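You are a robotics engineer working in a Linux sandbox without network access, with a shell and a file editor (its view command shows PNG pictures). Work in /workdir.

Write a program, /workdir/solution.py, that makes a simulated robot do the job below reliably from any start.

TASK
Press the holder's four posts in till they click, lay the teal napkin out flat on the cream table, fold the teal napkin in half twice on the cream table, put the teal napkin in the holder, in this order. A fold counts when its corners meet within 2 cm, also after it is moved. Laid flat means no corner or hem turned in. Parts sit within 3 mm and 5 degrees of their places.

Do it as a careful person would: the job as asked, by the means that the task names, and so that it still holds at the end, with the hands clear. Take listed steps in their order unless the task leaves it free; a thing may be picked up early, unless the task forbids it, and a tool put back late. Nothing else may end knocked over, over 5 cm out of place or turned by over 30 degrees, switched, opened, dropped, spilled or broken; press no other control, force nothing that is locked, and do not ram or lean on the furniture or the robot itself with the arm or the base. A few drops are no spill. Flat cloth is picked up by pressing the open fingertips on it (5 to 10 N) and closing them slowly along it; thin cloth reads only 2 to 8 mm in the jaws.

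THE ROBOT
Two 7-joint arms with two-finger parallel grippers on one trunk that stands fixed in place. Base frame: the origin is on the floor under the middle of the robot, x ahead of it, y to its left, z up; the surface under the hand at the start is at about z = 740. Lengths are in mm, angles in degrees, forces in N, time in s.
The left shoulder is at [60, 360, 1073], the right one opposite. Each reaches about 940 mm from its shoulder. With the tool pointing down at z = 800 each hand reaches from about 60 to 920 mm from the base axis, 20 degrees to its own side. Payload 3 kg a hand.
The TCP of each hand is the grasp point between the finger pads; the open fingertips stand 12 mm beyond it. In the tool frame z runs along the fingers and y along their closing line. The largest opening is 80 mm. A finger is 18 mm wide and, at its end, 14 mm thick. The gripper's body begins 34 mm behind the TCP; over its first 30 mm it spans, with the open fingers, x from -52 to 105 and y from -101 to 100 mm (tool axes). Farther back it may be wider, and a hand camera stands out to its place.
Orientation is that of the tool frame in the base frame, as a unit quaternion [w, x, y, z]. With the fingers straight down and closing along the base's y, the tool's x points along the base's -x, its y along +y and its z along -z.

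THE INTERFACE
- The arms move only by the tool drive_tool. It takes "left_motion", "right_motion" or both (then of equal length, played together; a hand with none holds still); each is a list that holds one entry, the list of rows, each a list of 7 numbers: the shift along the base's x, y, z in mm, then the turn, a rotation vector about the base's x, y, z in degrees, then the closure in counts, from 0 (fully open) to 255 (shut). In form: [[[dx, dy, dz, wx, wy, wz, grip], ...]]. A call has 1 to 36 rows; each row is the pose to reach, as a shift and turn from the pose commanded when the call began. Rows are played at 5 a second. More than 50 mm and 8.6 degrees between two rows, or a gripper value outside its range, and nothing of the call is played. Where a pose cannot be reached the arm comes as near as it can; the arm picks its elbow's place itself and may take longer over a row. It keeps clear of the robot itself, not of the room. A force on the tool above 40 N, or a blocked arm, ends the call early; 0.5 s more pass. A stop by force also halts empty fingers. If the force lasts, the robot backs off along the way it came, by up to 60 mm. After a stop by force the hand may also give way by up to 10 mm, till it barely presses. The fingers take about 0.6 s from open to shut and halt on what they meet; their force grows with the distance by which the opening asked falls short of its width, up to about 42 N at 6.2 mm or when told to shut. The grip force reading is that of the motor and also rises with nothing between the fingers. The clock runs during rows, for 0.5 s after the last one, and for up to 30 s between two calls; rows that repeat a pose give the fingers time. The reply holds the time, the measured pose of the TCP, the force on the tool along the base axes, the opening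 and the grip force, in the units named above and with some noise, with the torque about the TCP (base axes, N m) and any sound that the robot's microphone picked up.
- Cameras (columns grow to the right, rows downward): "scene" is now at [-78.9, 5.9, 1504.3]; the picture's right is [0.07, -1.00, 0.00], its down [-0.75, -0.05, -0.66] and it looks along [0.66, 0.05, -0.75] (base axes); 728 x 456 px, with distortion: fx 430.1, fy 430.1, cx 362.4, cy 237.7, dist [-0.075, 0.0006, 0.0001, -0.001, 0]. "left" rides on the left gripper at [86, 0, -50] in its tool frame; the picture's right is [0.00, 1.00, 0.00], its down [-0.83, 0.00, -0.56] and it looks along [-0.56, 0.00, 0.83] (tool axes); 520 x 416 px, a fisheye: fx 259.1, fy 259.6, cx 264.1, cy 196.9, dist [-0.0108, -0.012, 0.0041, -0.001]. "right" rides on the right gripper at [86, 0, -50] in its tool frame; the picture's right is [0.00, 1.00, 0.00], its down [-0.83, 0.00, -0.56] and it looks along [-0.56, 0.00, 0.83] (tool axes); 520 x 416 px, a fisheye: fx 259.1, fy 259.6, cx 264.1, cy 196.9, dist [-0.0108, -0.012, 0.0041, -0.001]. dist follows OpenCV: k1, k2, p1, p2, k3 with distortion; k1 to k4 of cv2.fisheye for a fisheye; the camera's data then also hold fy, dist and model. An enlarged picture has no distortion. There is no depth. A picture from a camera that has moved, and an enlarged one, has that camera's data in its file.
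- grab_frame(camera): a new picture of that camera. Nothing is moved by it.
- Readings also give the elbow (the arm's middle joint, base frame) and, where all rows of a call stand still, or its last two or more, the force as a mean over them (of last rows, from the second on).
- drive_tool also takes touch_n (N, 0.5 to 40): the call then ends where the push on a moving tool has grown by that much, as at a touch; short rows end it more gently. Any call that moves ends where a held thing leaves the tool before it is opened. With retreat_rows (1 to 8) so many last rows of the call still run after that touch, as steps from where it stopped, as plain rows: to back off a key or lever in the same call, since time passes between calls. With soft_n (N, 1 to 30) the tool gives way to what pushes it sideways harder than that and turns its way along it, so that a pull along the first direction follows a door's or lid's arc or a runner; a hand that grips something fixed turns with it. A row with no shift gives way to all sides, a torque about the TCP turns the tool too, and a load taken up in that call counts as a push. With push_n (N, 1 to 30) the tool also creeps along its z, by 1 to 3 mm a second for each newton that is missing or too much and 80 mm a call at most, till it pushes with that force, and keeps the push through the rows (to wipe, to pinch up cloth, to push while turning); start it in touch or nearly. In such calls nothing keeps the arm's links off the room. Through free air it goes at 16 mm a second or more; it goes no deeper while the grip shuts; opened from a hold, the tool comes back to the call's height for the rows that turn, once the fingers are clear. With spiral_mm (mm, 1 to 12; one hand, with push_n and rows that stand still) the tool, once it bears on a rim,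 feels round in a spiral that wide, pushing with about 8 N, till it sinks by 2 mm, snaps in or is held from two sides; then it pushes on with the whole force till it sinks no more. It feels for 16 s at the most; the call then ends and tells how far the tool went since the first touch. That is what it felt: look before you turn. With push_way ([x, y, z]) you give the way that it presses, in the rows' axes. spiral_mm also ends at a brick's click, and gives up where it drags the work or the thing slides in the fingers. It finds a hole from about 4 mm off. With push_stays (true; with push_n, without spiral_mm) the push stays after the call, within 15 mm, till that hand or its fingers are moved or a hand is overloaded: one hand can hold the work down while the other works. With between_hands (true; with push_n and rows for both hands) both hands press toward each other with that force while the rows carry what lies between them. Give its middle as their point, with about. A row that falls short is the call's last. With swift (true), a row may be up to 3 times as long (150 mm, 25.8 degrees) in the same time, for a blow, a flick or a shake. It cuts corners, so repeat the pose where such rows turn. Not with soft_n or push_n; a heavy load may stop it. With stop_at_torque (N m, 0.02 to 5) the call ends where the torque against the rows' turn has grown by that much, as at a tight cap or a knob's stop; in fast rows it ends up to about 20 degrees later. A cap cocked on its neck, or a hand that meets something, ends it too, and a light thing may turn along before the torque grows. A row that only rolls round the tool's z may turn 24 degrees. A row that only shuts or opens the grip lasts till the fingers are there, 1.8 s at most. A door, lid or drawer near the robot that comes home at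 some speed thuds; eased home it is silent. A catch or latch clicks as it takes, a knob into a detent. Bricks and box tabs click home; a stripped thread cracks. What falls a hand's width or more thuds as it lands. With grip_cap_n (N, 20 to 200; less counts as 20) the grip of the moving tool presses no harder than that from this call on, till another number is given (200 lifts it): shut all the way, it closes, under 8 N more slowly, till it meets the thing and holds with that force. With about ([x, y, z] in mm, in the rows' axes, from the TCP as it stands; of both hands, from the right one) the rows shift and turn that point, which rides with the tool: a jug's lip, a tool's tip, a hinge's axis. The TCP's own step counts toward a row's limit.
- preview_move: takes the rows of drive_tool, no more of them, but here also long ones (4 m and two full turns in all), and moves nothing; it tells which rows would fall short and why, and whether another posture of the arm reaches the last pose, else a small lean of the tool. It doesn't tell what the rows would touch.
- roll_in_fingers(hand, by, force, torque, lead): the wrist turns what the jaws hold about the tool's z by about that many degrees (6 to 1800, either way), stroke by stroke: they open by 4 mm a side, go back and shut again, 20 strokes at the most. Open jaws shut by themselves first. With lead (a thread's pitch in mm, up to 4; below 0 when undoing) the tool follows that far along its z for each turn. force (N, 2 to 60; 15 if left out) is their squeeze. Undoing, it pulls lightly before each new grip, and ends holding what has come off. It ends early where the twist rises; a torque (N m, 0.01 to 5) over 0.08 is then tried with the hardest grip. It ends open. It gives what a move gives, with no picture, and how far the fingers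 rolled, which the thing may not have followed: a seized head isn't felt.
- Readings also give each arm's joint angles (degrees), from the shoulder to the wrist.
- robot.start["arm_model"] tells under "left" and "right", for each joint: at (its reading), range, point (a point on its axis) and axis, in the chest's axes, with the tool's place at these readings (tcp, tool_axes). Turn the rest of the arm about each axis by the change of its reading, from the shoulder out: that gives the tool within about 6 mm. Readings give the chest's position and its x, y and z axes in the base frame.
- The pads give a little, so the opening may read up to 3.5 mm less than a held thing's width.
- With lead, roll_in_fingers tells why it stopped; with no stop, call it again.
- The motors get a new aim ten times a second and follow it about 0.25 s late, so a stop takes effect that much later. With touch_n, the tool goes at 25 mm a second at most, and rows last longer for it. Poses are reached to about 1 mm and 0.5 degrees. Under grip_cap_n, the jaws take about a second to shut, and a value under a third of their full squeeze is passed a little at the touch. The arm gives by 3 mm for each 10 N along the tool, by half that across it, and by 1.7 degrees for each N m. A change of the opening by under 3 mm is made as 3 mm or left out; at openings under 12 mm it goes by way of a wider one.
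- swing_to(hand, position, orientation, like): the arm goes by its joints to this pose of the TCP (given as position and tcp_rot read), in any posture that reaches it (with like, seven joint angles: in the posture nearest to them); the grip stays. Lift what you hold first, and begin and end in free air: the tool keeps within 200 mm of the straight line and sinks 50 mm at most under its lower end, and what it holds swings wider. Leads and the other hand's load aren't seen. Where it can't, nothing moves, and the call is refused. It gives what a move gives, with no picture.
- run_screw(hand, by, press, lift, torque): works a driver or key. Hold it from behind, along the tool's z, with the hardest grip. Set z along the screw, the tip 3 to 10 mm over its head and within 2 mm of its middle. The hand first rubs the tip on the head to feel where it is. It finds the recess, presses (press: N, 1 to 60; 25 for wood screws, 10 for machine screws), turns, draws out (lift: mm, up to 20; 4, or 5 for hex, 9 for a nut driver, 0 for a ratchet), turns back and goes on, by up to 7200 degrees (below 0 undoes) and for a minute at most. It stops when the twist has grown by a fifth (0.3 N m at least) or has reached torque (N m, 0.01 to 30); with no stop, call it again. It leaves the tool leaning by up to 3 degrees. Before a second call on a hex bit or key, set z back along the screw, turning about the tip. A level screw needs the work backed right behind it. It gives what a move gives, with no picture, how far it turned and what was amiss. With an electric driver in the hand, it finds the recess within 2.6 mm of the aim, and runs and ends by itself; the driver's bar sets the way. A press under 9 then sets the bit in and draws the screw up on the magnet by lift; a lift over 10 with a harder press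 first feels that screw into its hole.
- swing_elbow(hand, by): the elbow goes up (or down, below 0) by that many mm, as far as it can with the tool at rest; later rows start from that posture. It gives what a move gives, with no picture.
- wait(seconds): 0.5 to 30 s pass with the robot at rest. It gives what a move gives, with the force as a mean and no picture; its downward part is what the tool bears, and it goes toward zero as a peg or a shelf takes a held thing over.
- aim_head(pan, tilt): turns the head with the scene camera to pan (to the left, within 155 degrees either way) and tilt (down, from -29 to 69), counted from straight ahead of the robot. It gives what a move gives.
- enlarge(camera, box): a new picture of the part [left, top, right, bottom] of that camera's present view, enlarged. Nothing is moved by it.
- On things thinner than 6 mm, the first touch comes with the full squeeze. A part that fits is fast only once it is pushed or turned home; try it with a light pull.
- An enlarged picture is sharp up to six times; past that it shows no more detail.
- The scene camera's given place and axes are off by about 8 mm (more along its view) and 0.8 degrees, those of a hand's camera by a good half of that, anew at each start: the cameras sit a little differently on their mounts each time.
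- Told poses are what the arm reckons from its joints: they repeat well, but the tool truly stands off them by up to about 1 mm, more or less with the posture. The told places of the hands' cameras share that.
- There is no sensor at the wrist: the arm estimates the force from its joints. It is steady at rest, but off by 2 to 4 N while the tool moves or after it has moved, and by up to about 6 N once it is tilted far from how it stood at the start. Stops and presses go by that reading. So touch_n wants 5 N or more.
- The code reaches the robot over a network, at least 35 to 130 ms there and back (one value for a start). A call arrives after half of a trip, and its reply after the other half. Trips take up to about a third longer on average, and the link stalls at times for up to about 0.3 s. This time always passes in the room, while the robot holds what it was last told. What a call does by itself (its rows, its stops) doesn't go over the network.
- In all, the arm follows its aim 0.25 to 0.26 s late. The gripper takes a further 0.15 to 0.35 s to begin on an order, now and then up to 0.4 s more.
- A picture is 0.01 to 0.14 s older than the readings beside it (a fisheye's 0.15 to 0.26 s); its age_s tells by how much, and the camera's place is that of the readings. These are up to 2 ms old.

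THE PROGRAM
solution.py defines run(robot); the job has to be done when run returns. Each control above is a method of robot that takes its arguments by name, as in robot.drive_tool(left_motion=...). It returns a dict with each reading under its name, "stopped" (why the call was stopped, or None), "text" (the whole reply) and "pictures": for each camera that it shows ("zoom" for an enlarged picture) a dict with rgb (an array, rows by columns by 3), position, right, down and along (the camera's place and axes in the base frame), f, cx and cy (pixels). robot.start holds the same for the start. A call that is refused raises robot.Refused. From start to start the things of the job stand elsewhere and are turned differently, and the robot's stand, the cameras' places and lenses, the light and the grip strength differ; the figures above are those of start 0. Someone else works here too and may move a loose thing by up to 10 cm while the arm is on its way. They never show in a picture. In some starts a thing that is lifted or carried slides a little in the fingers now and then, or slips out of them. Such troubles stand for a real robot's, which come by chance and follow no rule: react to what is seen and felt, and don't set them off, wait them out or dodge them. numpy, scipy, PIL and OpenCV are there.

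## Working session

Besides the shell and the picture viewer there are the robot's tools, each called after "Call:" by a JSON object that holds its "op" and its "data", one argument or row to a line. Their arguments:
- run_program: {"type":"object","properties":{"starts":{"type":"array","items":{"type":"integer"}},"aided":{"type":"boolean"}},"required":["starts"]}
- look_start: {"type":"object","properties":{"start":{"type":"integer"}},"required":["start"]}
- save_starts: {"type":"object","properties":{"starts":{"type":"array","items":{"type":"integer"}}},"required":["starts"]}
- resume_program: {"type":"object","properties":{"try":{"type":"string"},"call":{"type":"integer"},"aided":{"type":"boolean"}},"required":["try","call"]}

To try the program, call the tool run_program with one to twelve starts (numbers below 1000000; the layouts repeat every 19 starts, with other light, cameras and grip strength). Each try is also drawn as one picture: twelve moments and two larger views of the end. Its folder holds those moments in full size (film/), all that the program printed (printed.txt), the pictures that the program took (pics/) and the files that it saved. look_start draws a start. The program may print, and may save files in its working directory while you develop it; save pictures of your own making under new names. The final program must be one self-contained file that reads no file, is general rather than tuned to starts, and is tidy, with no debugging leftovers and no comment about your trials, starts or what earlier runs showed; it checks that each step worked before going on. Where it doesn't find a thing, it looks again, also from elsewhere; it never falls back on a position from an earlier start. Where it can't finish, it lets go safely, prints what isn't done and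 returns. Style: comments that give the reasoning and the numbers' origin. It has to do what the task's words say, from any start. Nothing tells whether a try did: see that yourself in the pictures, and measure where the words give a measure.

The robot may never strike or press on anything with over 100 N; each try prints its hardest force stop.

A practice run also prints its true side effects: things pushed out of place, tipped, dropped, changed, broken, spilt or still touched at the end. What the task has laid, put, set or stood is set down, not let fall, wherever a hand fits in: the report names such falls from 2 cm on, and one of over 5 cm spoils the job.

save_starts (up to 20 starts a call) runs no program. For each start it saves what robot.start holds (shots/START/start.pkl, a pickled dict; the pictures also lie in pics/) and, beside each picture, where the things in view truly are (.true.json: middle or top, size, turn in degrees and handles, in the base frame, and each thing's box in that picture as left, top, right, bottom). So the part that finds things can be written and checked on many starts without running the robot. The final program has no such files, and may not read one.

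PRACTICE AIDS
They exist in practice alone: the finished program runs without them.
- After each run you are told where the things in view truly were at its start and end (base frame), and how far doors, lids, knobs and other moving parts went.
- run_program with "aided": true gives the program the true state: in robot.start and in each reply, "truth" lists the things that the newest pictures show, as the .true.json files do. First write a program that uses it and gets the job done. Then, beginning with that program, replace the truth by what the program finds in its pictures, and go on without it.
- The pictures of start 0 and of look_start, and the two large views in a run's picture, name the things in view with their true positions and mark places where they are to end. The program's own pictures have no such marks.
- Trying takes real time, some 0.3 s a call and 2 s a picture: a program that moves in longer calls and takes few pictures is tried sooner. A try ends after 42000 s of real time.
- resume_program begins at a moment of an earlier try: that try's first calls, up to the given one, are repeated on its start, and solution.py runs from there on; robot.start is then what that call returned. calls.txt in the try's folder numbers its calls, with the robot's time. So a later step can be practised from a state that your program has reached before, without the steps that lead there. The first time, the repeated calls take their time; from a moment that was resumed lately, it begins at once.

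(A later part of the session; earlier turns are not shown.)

```bash
cd /workdir && ls src && wc -l src/*.py && mkdir -p bak/c18 && cp src/*.py bak/c18/ && cat src/g_napkin.py
```

```text
a_core.py
b_vision.py
base0.py
build.py
c_room.py
d_posts.py
dev.py
e_shape.py
f_cloth.py
g_napkin.py
h_main.py
layouts.py
lg.sh
sheet.py
x1.py
x2.py
x3.py
x4.py
x5.py
z0.py
z1.py
z10.py
z11.py
z12.py
z13.py
z14.py
z15.py
z16.py
z17.py
z18.py
z19.py
z2.py
z20.py
z21.py
z22.py
z23.py
z24.py
z25.py
z26.py
z27.py
z28.py
z29.py
z3.py
z30.py
z31.py
z32.py
z33.py
z34.py
z35.py
z36.py
z37.py
z38.py
z39.py
z4.py
z40.py
z41.py
z42.py
z43.py
z44.py
z45.py
z46.py
z47.py
z48.py
z5.py
z6.py
z6h.py
z7.py
z8.py
z9.py
z99.py
zcom.py
zdev.py
   381 src/a_core.py
   298 src/b_vision.py
    63 src/base0.py
    29 src/build.py
   315 src/c_room.py
   468 src/d_posts.py
    34 src/dev.py
   175 src/e_shape.py
   404 src/f_cloth.py
   523 src/g_napkin.py
    19 src/h_main.py
    13 src/layouts.py
    28 src/sheet.py
    26 src/x1.py
    31 src/x2.py
     8 src/x3.py
    24 src/x4.py
   202 src/x5.py
     0 src/z0.py
    15 src/z1.py
    24 src/z10.py
    17 src/z11.py
     8 src/z12.py
     5 src/z13.py
     3 src/z14.py
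    36 src/z15.py
    29 src/z16.py
    10 src/z17.py
     3 src/z18.py
     4 src/z19.py
    93 src/z2.py
    27 src/z20.py
    55 src/z21.py
   110 src/z22.py
    61 src/z23.py
    66 src/z24.py
    73 src/z25.py
    66 src/z26.py
    65 src/z27.py
    18 src/z28.py
    59 src/z29.py
    74 src/z3.py
    76 src/z30.py
    33 src/z31.py
    45 src/z32.py
    72 src/z33.py
    75 src/z34.py
    99 src/z35.py
   111 src/z36.py
    28 src/z37.py
    40 src/z38.py
   122 src/z39.py
    47 src/z4.py
     7 src/z40.py
    15 src/z41.py
    16 src/z42.py
    17 src/z43.py
    12 src/z44.py
    21 src/z45.py
    15 src/z46.py
    67 src/z47.py
   100 src/z48.py
    63 src/z5.py
    53 src/z6.py
    45 src/z6h.py
    55 src/z7.py
     3 src/z8.py
    19 src/z9.py
   105 src/z99.py
    14 src/zcom.py
    54 src/zdev.py
  5391 total
# ---- Steps 2 to 4: the napkin ----

STRETCHES = (420.0, 380.0, 340.0)   # corners are held about 320 apart along a hem, 450 across the middle
CREASE_FLAP = 27.0      # so much of the folded napkin turns up whole into the jaws; more would buckle
SLANT = -60.0           # the way in which the first fold is laid; both arms still reach round it
TEAL_AREA = (NAPKIN - LINE) ** 2
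POINTED = 46.0          # 14 mm behind its tip an open corner is 30 to 39 wide, one that is turned in over 50
WHOLE = 0.71            # a hem turned in leaves its cells under this share; the fingers' ridges take them to 0.75
PASSABLE, ASKEW = 20.0, 50.0
NEAREST_X = 310.0       # the hands fold up no closer to the trunk
LEFTMOST_LANE = 165.0   # farther left the arms come too close as they turn the napkin
LOW_REACH = 810.0       # from the shoulder, with as much lean as keeps the hand's camera off the table
# By what the napkin is held: how far it then trails, how deep it hangs, and (way to go, height) at the end of laying it.
LANDING = ((55, 32), (22, 9), (0, 8))
LAYS = {"tip": (440.0, 415.0, LANDING), "tips": (345.0, 318.0, LANDING), "hem": (370.0, 336.0, ((70, 50), (0, 30)))}
# A brisk start, as (way gone, height over the hem's touch) row by row. The cloth swings back by some 30 degrees
# in a quarter of its period of 1 s; coming down so, even a creased hem trails and does not tuck under.
FLING = np.array([(0, 10), (145, -10), (243, -118), (320, -200)])
OVERHANG = 70.0         # three times as deep as a tuck; from about 130 on the napkin would slide off the table
# Laying down the strip that hangs doubled, as (way to go, height, lean). Its halves spread like a tent;
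# fingers that point back take the front one behind the vertical, so that it trails too.
DOUBLED_LAY = ((235, 200, -40), (235, 170, -40), (135, 110, -40), (65, 48, -40), (40, 27, -29), (20, 12, -18), (0, 10, -6))
# Laying the folded napkin in the holder, as (place from its middle, height, lean). The corners pass over the posts.
LOADING = ((-70, 245, -40), (-84, 170, -40), (14, 110, -40), (48, 48, -40), (62, 27, -29), (72, 13, -18), (80, 13, -12))


class Napkin:
    """Lays the napkin flat, folds it twice and puts it in the holder."""

    def __init__(self, room):
        self.room, self.rig, self.hands = room, room.rig, Hands(room)
        self.near, self.far = room.table[0] + np.array([-0.5, 0.5]) * TABLE_SIZE[0]
        self.hem_x = max(self.near + 30, 430.0)     # from a near hem that lies here the left hand can lift it high
        self.laid = None    # where the hands last let go, and the way they were going
        self.tried = []     # (hand, place) of the pinches made so far
        self.chance = np.random.default_rng(0)

    @property
    def spot(self):
        """Where the first fold is made: at 655 mm both wrists are well bent, if the far wall leaves room."""
        x = min(655.0, self.room.table[0] + 35)
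        return np.array([x, max(x - 575, self.room.table[1] + 32)])

    def clear_lane(self):
        """Slides the holder to the table's right edge; the work is done between it and the block."""
        room = self.room
        room.slide_holder(np.array([750.0, room.table[1] - TABLE_SIZE[1] / 2 + 142,
                                    90 * round(room.holder[2] / 90)]), 15.0, 8.0)
        room.refind_block()
        right = placed(rectangle(HOLDER_SIDE, HOLDER_SIDE), room.holder)[:, 1].max()
        left = placed(rectangle(*BLOCK_SIZE), room.block)[:, 1].min()
        room.lane = min(right + 280, max((right + left) / 2, left - 225), LEFTMOST_LANE)
        log("lane", round(self.room.lane), "near", round(self.near), "between", round(right), round(left)); dump_state(room)  # DEV

    def see(self, tag="", level=TABLE_Z + 2):
        """The napkin's outline from the head, which turns if it has to search."""
        room = self.room
        room.park()
        for aim in HEAD_AIMS:
            view, cream = room.look_from(aim), room.cream["scene"]
            rough = Outline(view, cream, room.table, level)
            if rough.found:
                low, high = rough.points.min(0) - 60, rough.points.max(0) + 60
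                view = self.rig.enlarge(view, [(x, y, level) for x in (low[0], high[0]) for y in (low[1], high[1])])
                outline = Outline(view, cream, room.table, level)
                if outline.found:
                    keep(room, tag, view); log("SEE", tag, "#%d" % (len(SAVED) - 1), outline.box.round(), round(outline.length), round(outline.width), "fill", round(outline.fill, 3), "cell", outline.cells[[15, 7, 3]].round(2).tolist(), "area", round(outline.area / 1000), "C", sum(t.true for t in outline.tips), told(self.rig), "t", round(self.rig.now["time_s"]))  # DEV
                    return outline
        raise Trouble("the napkin is not to be seen")

    def sight(self, outline, pinches, poses):
        """Hovers, and returns each hand's view and the shift that it calls for; None if that fails."""
        if not self.hands.hover(pinches, poses):
            log("  hover failed", self.hands.poses())  # DEV
            return None
        views, shifts = {}, {}
        for hand, pinch in pinches.items():
            view, cream = self.room.look(hand), self.room.cream[hand]
            shift, agreement = outline.shift_to(view, cream, pinch.place)
            keep(self.room, "hover", view, hand); log("  shift", hand, shift, round(agreement, 2))  # DEV
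            if agreement < 0.3:     # it has been moved; flat cloth in its place scores 0.8 and more, a heap 0.5
                return None
            found = pinch.corner and find_corner(view, cream, pinch.corner[0] + shift, *pinch.corner[1:], 26.0)
            if pinch.corner: log("  end", hand, found and found[0] - pinch.corner[0], found and near_truth(self.rig, found[0], *pinch.corner[1:]))  # DEV
            views[hand], shifts[hand] = view, found[0] - pinch.corner[0] if found else shift
        return views, shifts

    def lay_way(self, hold, end, ahead, grip):
        """The way that lays the hanging cloth down behind the hands, which stop at `end`.

        Where there is room, they go farther than it is long, which draws it straight.
        """
        (length, hang, last), angle = LAYS[grip], wrap(angle_of(ahead), 180)
        for lead in (140, 110, 80, 55, 30, 10, -15, -30)[0 if hold.gap else 3:]:
            start = end - (length + lead) * ahead
            if start[0] > NEAREST_X and self.hands.passable([hold.poses(start, TOUCH_Z + hang + 35, angle)]):
                break
        first = FLING * [min(1.0, (length + lead - 80) / FLING[-1, 0]), 1] if hold.gap else ((0, 5), (lead + 25, -55))
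        marks = [(length + lead - gone, hang + z) for gone, z in ((0, 35), *first)] + list(last)
        return [hold.poses(end - back * ahead, TOUCH_Z + z, angle) for back, z in marks]

    # -- laying it flat --

    def is_pointed(self, place, out, brush=False):
        """Whether a hand sees the corner near that place lie open; if it may, it brushes a blunt one and looks again."""
        room = self.room
        for brushed in (not brush, True):
            stroke = self.hands.stroke(place, out)
            if stroke is None:
                log("  no stroke", place)  # DEV
                break
            hand, lookout, way = stroke
            room.park([OTHER[hand]])
            room.travel(hand, lookout, rest=1)
            view = room.look(hand)
            found = find_tip(view, room.cream[hand], place, out)
            keep(room, "corner", view, hand); log("  corner", hand, place.astype(int), found and (found[0].astype(int), found[1]), corner_truth(self.rig, view, place))  # DEV
            if found is None:
                break
            way, place = [pose.moved(at(found[0] - place, 0)) for pose in way], found[0]
            if found[1] < POINTED:
                return True
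            if brushed or not all(room.clear(hand, pose, 0.0) for pose in way):
                break
            room.travel(hand, way[0].at_height(TRAVEL_Z))
            self.hands.brush(hand, way)
        return False

    def trailed(self, place):
        """How far behind the hands a place lay when they last let go."""
        return 0.0 if self.laid is None else (self.laid[0] - place) @ self.laid[1]

    def slide(self, outline, *legs):
        """Slides the lying napkin through each leg's stops (x, y, angle of the hands); returns its outline then, or None."""
        hands, ways = self.hands, [self.hands.glide_way(leg) for leg in legs]
        self.room.park()
        if not (all(ways) and hands.passable(sum(ways, [])) and self.rig.can_follow(hands.approach(ways[0][0]) + sum(ways, []))):
            log("  no glide", legs, [bool(w) for w in ways])  # DEV
            return None
        if self.sight(outline, {hand: Pinch(pose.p[:2], pose.yaw, GLIDE_JAWS) for hand, pose in ways[0][0].items()}, ways[0][0]):
            self.laid = None
            for way in ways:
                hands.glide(way)
            return self.see("slid")
        return None

    def scrape(self, outline):
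        """Hangs the near hem over the table's edge and draws it back, which opens whatever is tucked under there.

        The fingers stand near the hem that leads, for cloth pleats if more than about 130 mm of it is pushed.
        """
        (right, _), (far_right, _), (far_left, _), (left, _) = outline.corners()
        hem, angle = (left.place + right.place) / 2, wrap(angle_of(left.place - right.place) - 90)
        depth, lane = dist(hem, (far_left.place + far_right.place) / 2) - 100, self.room.lane
        log(" scrape")  # DEV
        return self.slide(outline, [(*(hem + 125 * heading(angle)), angle), (self.near - OVERHANG + 125, lane, 0)],
                          [(self.near - OVERHANG + depth, lane, 0), (self.hem_x + depth, lane, 0)])

    def turn(self, outline, way):
        """Turns the napkin by a quarter, with the fingers on a diagonal, which keeps it square."""
        start, x, y = wrap(outline.box[2], 90) - 45 * way, self.hem_x + NAPKIN / 2, self.room.lane - 10
        log(" turn", way)  # DEV
        return self.slide(outline, [(*outline.box[:2], start), (x, y, 0), (x, y, 45 * way)])

    def mend(self, outline, doubtful):
        """Opens those of its four corners that are doubtful, with their hems; returns the outline, or None if that fails."""
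        def is_sound(k, brush=False):
            tip, out = outline.corners()[k]
            log("  quarter", k, round(outline.quarter_share(tip.place, out), 2))  # DEV
            return outline.quarter_share(tip.place, out) > WHOLE and self.is_pointed(tip.place, out, brush)

        flawed = [doubt and not is_sound(k) for k, doubt in enumerate(doubtful)]
        while outline and any(flawed):
            if flawed[0] or flawed[3]:
                # The brush is for what is turned in on top; it comes second, as it would set the crease of a tuck.
                outline = self.scrape(outline)
                if outline and not all(is_sound(k, True) for k in (0, 3) if flawed[k]):
                    return None
                flawed[0] = flawed[3] = False
            else:
                way = 1 if flawed[2] else -1
                outline, flawed = self.turn(outline, way), list(np.roll(flawed, way))
        return outline and self.see("mended")

    def lay_flat(self):
        """Takes the napkin up and lays it down till it lies flat, and returns its outline."""
        grip = None
        for _ in range(40):
            outline = self.see("s0")
            nearly = grip == "hem" or outline.cells[15] > 0.78 and outline.area > 0.96 * TEAL_AREA
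            if outline.area > 0.78 * TEAL_AREA and outline.fill > 0.85:
                # Corners that were held by their tips are left ridged; the next hold, by a hem, sees to those.
                mended = self.mend(outline, [nearly or self.trailed(tip.place) > 190 for tip, _ in outline.corners()])
                outline = mended or self.see("s0b")
                if nearly and mended and outline.cells[15] > WHOLE and outline.area > 0.95 * TEAL_AREA:
                    log('FLAT')  # DEV
                    return outline
            for _, grip, pinches, way in self.moves(outline):
                if self.spread(outline, grip, pinches, way):
                    break
            else:
                raise Trouble("no part of the napkin can be reached")
        raise Trouble("the napkin would not lie flat")

    def tip_worth(self, tip):
        """How likely a tip is one of the napkin's corners; they hang lowest, so they trail when it is laid down."""
        return ((3.0 if tip.true else np.interp(tip.opening, (60, 100, 140), (1.6, 1.0, 0.2)))
                + np.interp(self.trailed(tip.place), (70, 220), (0, 2)))

    def pair_worth(self, outline, a, b):
        """How likely two tips are the ends of one hem; from those the napkin hangs flat."""
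        span, line = dist(a.place, b.place), unit(b.place - a.place)
        worth = self.tip_worth(a) + self.tip_worth(b) + np.interp(span, (150, 340, 390, 430), (0, 1.5, 1.5, -3))
        # Between opposite corners the outline is much longer than a hem.
< truncated lines 360-393 >
...he cloth where it was is not worth making again and again
            repeats = sum(hand in move[2] and dist(place, move[2][hand].place) < 12 for hand, place in self.tried[-12:])
            return repeats - move[0] - 0.6 * self.chance.random()

        return sorted(moves, key=rank)

    def spread(self, outline, grip, pinches, way):
        """Takes the napkin up by those pinches, draws it taut and lays it down; False if no way is found."""
        hands, lane, high = self.hands, self.room.lane, TOUCH_Z + LAYS[grip][1] + 35
        # A single tip is drawn aslant, so that it and the corner that trails each come to lie on one hand's side.
        ahead, middle = heading(130) if grip == "tip" else way * heading(0), np.array([600.0, lane])

        def end(hold):
            if way < 0:
                return np.array([self.hem_x + 20 * (grip != "hem"), lane + 160 * (grip == "tip")])
            reach = SHOULDER["right"][0] + math.sqrt(LOW_REACH ** 2 - (lane - hold.gap / 2 - SHOULDER["right"][1]) ** 2)
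            return np.array([min(reach, max(815, self.near + 400), self.far - 125), lane])

        def lift(hold):
            return hold.lift_way(middle, high)

        def lay(hold, gap=0.0):
            hold.gap = hold.gap and max(hold.gap, gap)
            return [hold.poses(middle, high)] + self.lay_way(hold, end(hold), ahead, grip)

        poses = hands.plan(pinches, lambda hold: lift(hold) + lay(hold, STRETCHES[-1] if grip == "tips" else 295))
        if poses is None:
            return False
        log(" move", grip, way, {h: p.place.astype(int) for h, p in pinches.items()})  # DEV
        self.tried += [(hand, pinch.place) for hand, pinch in pinches.items()]
        sights = self.sight(outline, pinches, poses)
        if sights is None:
            return True
        poses = shifted(poses, sights[1])
        hands.pinch(poses)
        for hand, pose in poses.items():
            deeper = pose.moved(at(12 * unit(outline.middle - pose.p[:2]), 0))
            if not hands.holds(hand) and pinches[hand].free and self.room.clear(hand, deeper, 56.0):
                hands.pinch({hand: deeper}, 56.0)
        if all(map(hands.holds, poses)) and hands.carry(lift(Hold(hands.poses())), 200):
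            hands.untwist()
            if grip == "tips":
                hands.draw_taut(next((gap for gap in STRETCHES if hands.passable(lay(Hold(hands.poses()), gap))), 320), 8.0)
            else:
                hands.draw_taut(Hold(hands.poses()).gap + 40, 3.0)
            log("  hang", round(Hold(hands.poses()).gap), [self.rig.width(h) for h in poses])  # DEV
            self.laid, down = (end(Hold(hands.poses())), ahead), lay(Hold(hands.poses()))
            if grip == "tip":
                hands.carry(down[1:2], 150, rest=4) and hands.carry(down[2:], 150)
            elif hands.carry(down[1:2], 150) and hands.fling(down[2:6]) and hands.carry(down[6:], 150) and grip == "hem":
                hands.iron_out()
                return True
        hands.let_go()
        return True

    # -- folding --

    def take(self, poses, patch=None):
        """Pinches, and lets go again unless all hold and the left hand sees that patch of table bared of every layer."""
        hands = self.hands
        held = hands.pinch(poses)
        probe(hands, "held")  # DEV
        if held and patch is not None:
            left_behind = teal_in(self.room.look("left"), self.room.cream["left"], patch).mean()
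            log("  left behind", round(left_behind, 2))  # DEV
            held = left_behind < 1.3
        if not held:
            hands.shift(-18 * UP, speed=40)
            hands.let_go()
        return held

    def take_hem(self, outline, route):
        """Takes up the near hem by its corners, if a route then leads on; True if both hands hold."""
        out, reach = outline.side(180)
        along = {hand: SIDE[hand] * left_of(out) for hand in HANDS}
        pinches = {hand: hem_pinch(outline.box[:2] + reach * out - NAPKIN / 2 * along[hand], -out, along[hand]) for hand in HANDS}
        poses = self.hands.plan(pinches, route)
        sights = poses and self.sight(outline, pinches, poses)
        if not sights: log("  no edge", poses, {h: self.hands.stances(h, p) for h, p in pinches.items()})  # DEV
        return sights and self.take(shifted(poses, sights[1]))

    def take_across(self, outline, ahead, behind, route, **options):
        """Takes up all layers along the line that has so much of the cloth behind it; True if both hands hold."""
        line, length = left_of(ahead), min(2 * behind, 2 * outline.side(angle_of(ahead))[1])
        rim = outline.box[:2] + outline.side(angle_of(line))[1] * line + (behind - length / 2) * ahead
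        pinches = crease_pinches(rim, ahead, **options)
        poses = self.hands.plan(pinches, route)
        sights = poses and self.sight(outline, pinches, poses)
        if not sights:
            log("  no middle", poses)  # DEV
            return False
        views, shifts = sights

        def edge(hand, guess, inward):
            return find_edge(views[hand], self.room.cream[hand], guess, inward)

        across = edge("left", rim - (behind - length / 2) * ahead, -line)
        across = (shifts["left"] @ line if across is None else -across) * line
        for hand, depth in (("left", 45), ("right", 140)):
            rear, front = (edge(hand, rim - depth * line + s * ahead, way * ahead) for s, way in ((-behind, 1), (length - behind, -1)))
            if rear is None or front is None:
                along = shifts[hand] @ ahead
            elif length > 1.5 * behind:     # the two ends' errors cancel
                along = (rear - front) / 2
            else:                           # the crease may stand up, so it only sets bounds
                along = np.clip(rear, *(length - behind - front + np.array([-8, 10])))
            shifts[hand] = across + along * ahead
            log("  ends", hand, rear, front, round(length), along)  # DEV
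        C = corners(self.rig); log("  middle", C is not None and ((C[:, :2] - rim - shifts["left"]) @ np.array([ahead, line]).T).round().astype(int).tolist())  # DEV
        return self.take(shifted(poses, shifts), level_grid(rim + across, -line, ahead, (4, 16), (-8, 8)))

    def arc(self, hold, hem, ahead, foot):
        """The last quarter of a fold, up to 30 mm over the lower half, which lies `ahead` of its hem.

        The fingertips end `foot` short of that hem, and keep inside the circle that would draw the cloth taut.
        """
        marks = [[NAPKIN / 2, 4] + (NAPKIN / 2 - foot - slack) * heading(turn)
                 for turn, slack in ((102, 26), (119, 26), (135, 22), (151, 12), (164, 10))] + [(foot + 1, 30)]
        return [hold.poses(hem + s * ahead, TOUCH_Z + z, wrap(angle_of(ahead), 180)) for s, z in marks]

    def fold_over(self, way, hem, ahead, foot):
        """Goes that way and on along the arc; True if the hands still hold at its end.

        The hands' cameras see where the lower half's corners have come to lie, and the arc is set by that.
        """
        hands, hold = self.hands, Hold(self.hands.poses())
        for part, speed in ((slice(0, 3), 140), (slice(3, 4), 100), (slice(4, 5), 70)):
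            if not hands.carry(way + self.arc(hold, hem, ahead, foot)[part], speed, rest=2):
                return False
            way, line, middles = [], left_of(ahead), {}
            for hand in HANDS:
                view, out = self.room.look(hand), SIDE[hand] * line
                found = find_corner(view, self.room.cream[hand], hem + NAPKIN / 2 * out, ahead, -out, 50.0)
                keep(self.room, "arc", view, hand); log("  lying", hand, found and ((found[0] - NAPKIN / 2 * out - hem) @ np.array([ahead, line]).T, near_truth(self.rig, found[0], ahead, -out)))  # DEV
                if found is not None:
                    middles[hand] = found[0] - NAPKIN / 2 * out
            if len(middles) == 2:
                # The ends are a side apart along the line, so what they differ by square to it is the hem's turn.
                ahead = unit(ahead - line * ((middles["left"] - middles["right"]) @ ahead) / NAPKIN)
            hem = np.mean(list(middles.values()), 0) if middles else hem
        return hands.carry(self.arc(hold, hem, ahead, foot)[5:], 70)

    def fold_first(self, outline):
        """Lifts the napkin by its near hem, lays its lower half down aslant, and comes back over that.

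        Aslant, because the hands can't stand behind each other as close as the second fold would need.
        """
        hands, ahead, foot = self.hands, heading(SLANT), HEM_INSET + 3
        hem, hang = self.spot - NAPKIN / 4 * ahead, LAYS["hem"][1]

        def lead(hold):
            return next((s for s in (-140, -120, -100) if hold.poses(hem + s * ahead, TOUCH_Z + hang + 35, SLANT)), -80)

        def run_up(hold):   # more than half is laid down; rolling that back keeps the upper half taut
            marks = [*FLING[:3] + [lead(hold), hang], (NAPKIN / 2 + 38, NAPKIN / 2 - 62)]
            return [hold.poses(hem + s * ahead, TOUCH_Z + z, SLANT) for s, z in marks]

        def lift(hold):
            return hold.lift_way(hem + lead(hold) * ahead, TOUCH_Z + hang + 35, SLANT)

        def route(hold):    # the cameras have to be on the side of the lower hem
            return max(map(abs, hold.yaws.values())) < 45 and lift(hold) + run_up(hold) + self.arc(hold, hem, ahead, foot)

        if self.take_hem(outline, route):
            if hands.carry(lift(Hold(hands.poses())), 180):
                hands.untwist()
                hands.draw_taut(Hold(hands.poses()).gap + 40, 3.0)
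                probe(hands, "hang")  # DEV
                way = run_up(Hold(hands.poses()))
                if hands.fling(way[:3]) and self.fold_over(way[3:], hem, ahead, foot):
                    return hands.iron_out()
            hands.let_go()

    def fold_second(self, outline):
        """Lifts the strip by its middle, so that it hangs doubled, and lays it down.

        An end of two layers could only be taken by a deep loop, which would leave its corners creased.
        """
        hands, end = self.hands, np.array([620.0, min(160.0, self.room.lane + 90)])    # the holder needs the room on its right

        def lay(hold):
            return [hold.poses(end - [back, 0], TOUCH_Z + z, 0, lean) for back, z, lean in DOUBLED_LAY]

        def lift(hold):
            return hold.lift_way(end - [130, 0], TOUCH_Z + DOUBLED_LAY[0][1])

        if self.take_across(outline, outline.side(0)[0], NAPKIN / 2, lambda hold: lift(hold) + lay(hold), push=LAYERS_PUSH):
            hold = Hold(hands.poses())
            if hands.carry(lift(hold) + lay(hold)[:1], 120, rest=4):
                probe(hands, "hang")  # DEV
                hands.carry(lay(hold)[1:], 90)
                probe(hands, "down")  # DEV
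            hands.let_go()

    def strip_misfit(self, outline):
        """About how far the corners are from meeting: each half sticks out by half of it."""
        return max(abs(outline.length - 367), 2 * abs(outline.width - 180), 400 * (0.945 - outline.fill))

    def square_misfit(self, outline):
        return max(2 * abs(outline.length - 192), abs(outline.width - 180), 400 * (0.945 - outline.fill))

    # -- into the holder --

    def fetch_holder(self, outline):
        """Slides the holder to where both hands reach all of it, with room for the right one between it and the napkin."""
        room = self.room
        room.slide_holder(np.array([max(535.0, self.near + 125), outline.points[:, 1].max() - NAPKIN / 2 - 55 - HOLDER_SIDE / 2,
                                    90 * round(room.holder[2] / 90)]), 15.0, 8.0)

    def load(self, outline):
        """Takes the folded napkin by its second crease, and lays it down between the posts.

        The crease springs up a little, so one finger can push it upright against the other, which pins the layers.
        """
        hands, holder, (out, _) = self.hands, self.room.holder, outline.side(0)
        angle = wrap(holder[2], 90)

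        def lay(hold):
            return [hold.poses(holder[:2] + s * heading(angle), HOLDER_Z + TIP + z, angle, lean) for s, z, lean in LOADING]

        def lift(hold):
            return [hold.poses(hold.middle - 90 * out, HOLDER_Z + TIP + LOADING[0][1], hold.angle)]

        if self.take_across(outline, out, NAPKIN / 2 - CREASE_FLAP + LAYERS_JAWS / 2, lambda hold: lift(hold) + lay(hold),
                            sweep=-LAYERS_JAWS / 2 * out, step=4 * LAYER, push=5.0):
            hold = Hold(hands.poses())
            if hands.carry(lift(hold) + lay(hold)[:1], 130, rest=4):
                probe(hands, "hang")  # DEV
                hands.carry(lay(hold)[1:], 90)
            probe(hands, "down")  # DEV
            hands.let_go()

    def is_loaded(self, outline):
        own = own_places(outline.points, self.room.holder)
        return np.abs(own).max() < 125 and outline.length < 205 and outline.width > 145 and outline.fill > 0.88

    def halve(self, outline, fold, misfit):
        """Makes a fold and checks it; returns the folded napkin's outline, or None if it has come out wrong."""
        area = outline.area
        for _ in range(3):
            fold(outline)
            probe(self.hands, "after")  # DEV
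            outline = self.see(fold.__name__)
            gaps(self.rig, fold.__name__, heading(30 * (fold == self.fold_first))); top_view(self, outline, fold.__name__)  # DEV
            if outline.area < 0.92 * area:     # else it has not been got hold of
                break
        log(" misfit", round(misfit(outline)))  # DEV
        return outline if misfit(outline) < PASSABLE else None

    def put_in_holder(self, outline):
        """True once the folded napkin is seen to lie between the posts."""
        for _ in range(3):
            self.fetch_holder(outline)
            outline = self.see("fetched")
            if self.square_misfit(outline) > ASKEW:
                break
            self.load(outline)
            probe(self.hands, "after")  # DEV
            outline = self.see("loaded", HOLDER_Z + 6)
            gaps(self.rig, "loaded", heading(0)); top_view(self, outline, "loaded")  # DEV
            if self.is_loaded(outline):
                return True
        return False

    def run(self):
        """Where a step has failed its check, it all begins again with laying the napkin flat."""
        for _ in range(5):
            self.clear_lane()
            outline = self.halve(self.lay_flat(), self.fold_first, self.strip_misfit)
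            outline = outline and self.halve(outline, self.fold_second, self.square_misfit)
            if outline and self.put_in_holder(outline):
                return
            outline = self.see()
            if self.room.level_at(outline.middle) > TABLE_Z:
                self.hands.heap_aside(outline, [])
        raise Trouble("the napkin is not folded and in the holder")
```

```bash
cd /workdir && sed -n 190,240p src/g_napkin.py; cat src/h_main.py
```

```text
            nearly = grip == "hem" or outline.cells[15] > 0.78 and outline.area > 0.96 * TEAL_AREA
            if outline.area > 0.78 * TEAL_AREA and outline.fill > 0.85:
                # Corners that were held by their tips are left ridged; the next hold, by a hem, sees to those.
                mended = self.mend(outline, [nearly or self.trailed(tip.place) > 190 for tip, _ in outline.corners()])
                outline = mended or self.see("s0b")
                if nearly and mended and outline.cells[15] > WHOLE and outline.area > 0.95 * TEAL_AREA:
                    log('FLAT')  # DEV
                    return outline
            for _, grip, pinches, way in self.moves(outline):
                if self.spread(outline, grip, pinches, way):
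                    break
            else:
                raise Trouble("no part of the napkin can be reached")
        raise Trouble("the napkin would not lie flat")

    def tip_worth(self, tip):
        """How likely a tip is one of the napkin's corners; they hang lowest, so they trail when it is laid down."""
        return ((3.0 if tip.true else np.interp(tip.opening, (60, 100, 140), (1.6, 1.0, 0.2)))
                + np.interp(self.trailed(tip.place), (70, 220), (0, 2)))

    def pair_worth(self, outline, a, b):
        """How likely two tips are the ends of one hem; from those the napkin hangs flat."""
        span, line = dist(a.place, b.place), unit(b.place - a.place)
        worth = self.tip_worth(a) + self.tip_worth(b) + np.interp(span, (150, 340, 390, 430), (0, 1.5, 1.5, -3))
        # Between opposite corners the outline is much longer than a hem.
        worth += np.interp(abs(wrap(a.along - b.along, outline.girth)), (400, 480), (0, -5))
        # A true corner's hems run off at 135 degrees to its way out.
        return worth + sum(np.interp(tip.out @ way, (-0.96, -0.86, -0.5, -0.2), (-2, 1.5, 1.5, 0))
                           for tip, way in ((a, line), (b, -line)) if tip.true)

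    def tip_pinch(self, tip):
        """A corner buckles best along a hem. A blunt tip may be a corner that is turned in; the pinch keeps behind that."""
        depth = 38 if tip.true else np.interp(tip.opening, (100, 115), (38, 48))
        return Pinch(tip.place - depth * tip.out, angle_of(tip.out) + 45, free=True)

    def moves(self, outline):
        """(worth, grip, pinches, way along x) of the ways to take the napkin up and lay it down more open.

        An edge is drawn the way it faces, so the cloth doesn't turn over in the fingers.
        """
        moves = [(self.tip_worth(tip) - dist(tip.place, SHOULDER[hand][:2]) / 300, "tip", {hand: self.tip_pinch(tip)}, -1)
                 for tip in outline.tips for hand in HANDS]
        for left, right in itertools.permutations(outline.tips, 2):
            span, angle = dist(left.place, right.place), wrap(angle_of(left.place - right.place) - 90)
            pinches = {"left": self.tip_pinch(left), "right": self.tip_pinch(right)}
            # The arms need more room when one hand is behind the other, and most with the right one ahead.
            if (not -60 < angle < 100 or dist(*(pinch.place for pinch in pinches.values()))
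                    < np.interp(angle, (-60, -30, 35, 60), (260, 165, 165, 210))):
                continue
            worth = self.pair_worth(outline, left, right) - abs(angle) / 50
            way = 1 if ((left.place + right.place) / 2 - outline.middle) @ heading(angle) > 0 else -1
# ---- The job ----

def run(robot):
    room = Room(robot)
    left_to_do = ["posts pressed in", "napkin laid flat, folded twice and put in the holder"]
    try:
        if not (room.survey() or room.survey()):
            raise Trouble("the holder's holes could not be made out")
        Posts(room).run()
        left_to_do.pop(0)
        log("posts done", room.rig.now["time_s"])  # DEV
        Napkin(room).run()
        left_to_do.pop(0)
    except Trouble as trouble:
        print(f"Not done: {'; '.join(left_to_do)} ({trouble}).")
    if room.home is not None:
        room.slide_holder(room.home)
    room.park()
    Napkin(room).see("end", HOLDER_Z + 6)  # DEV
```

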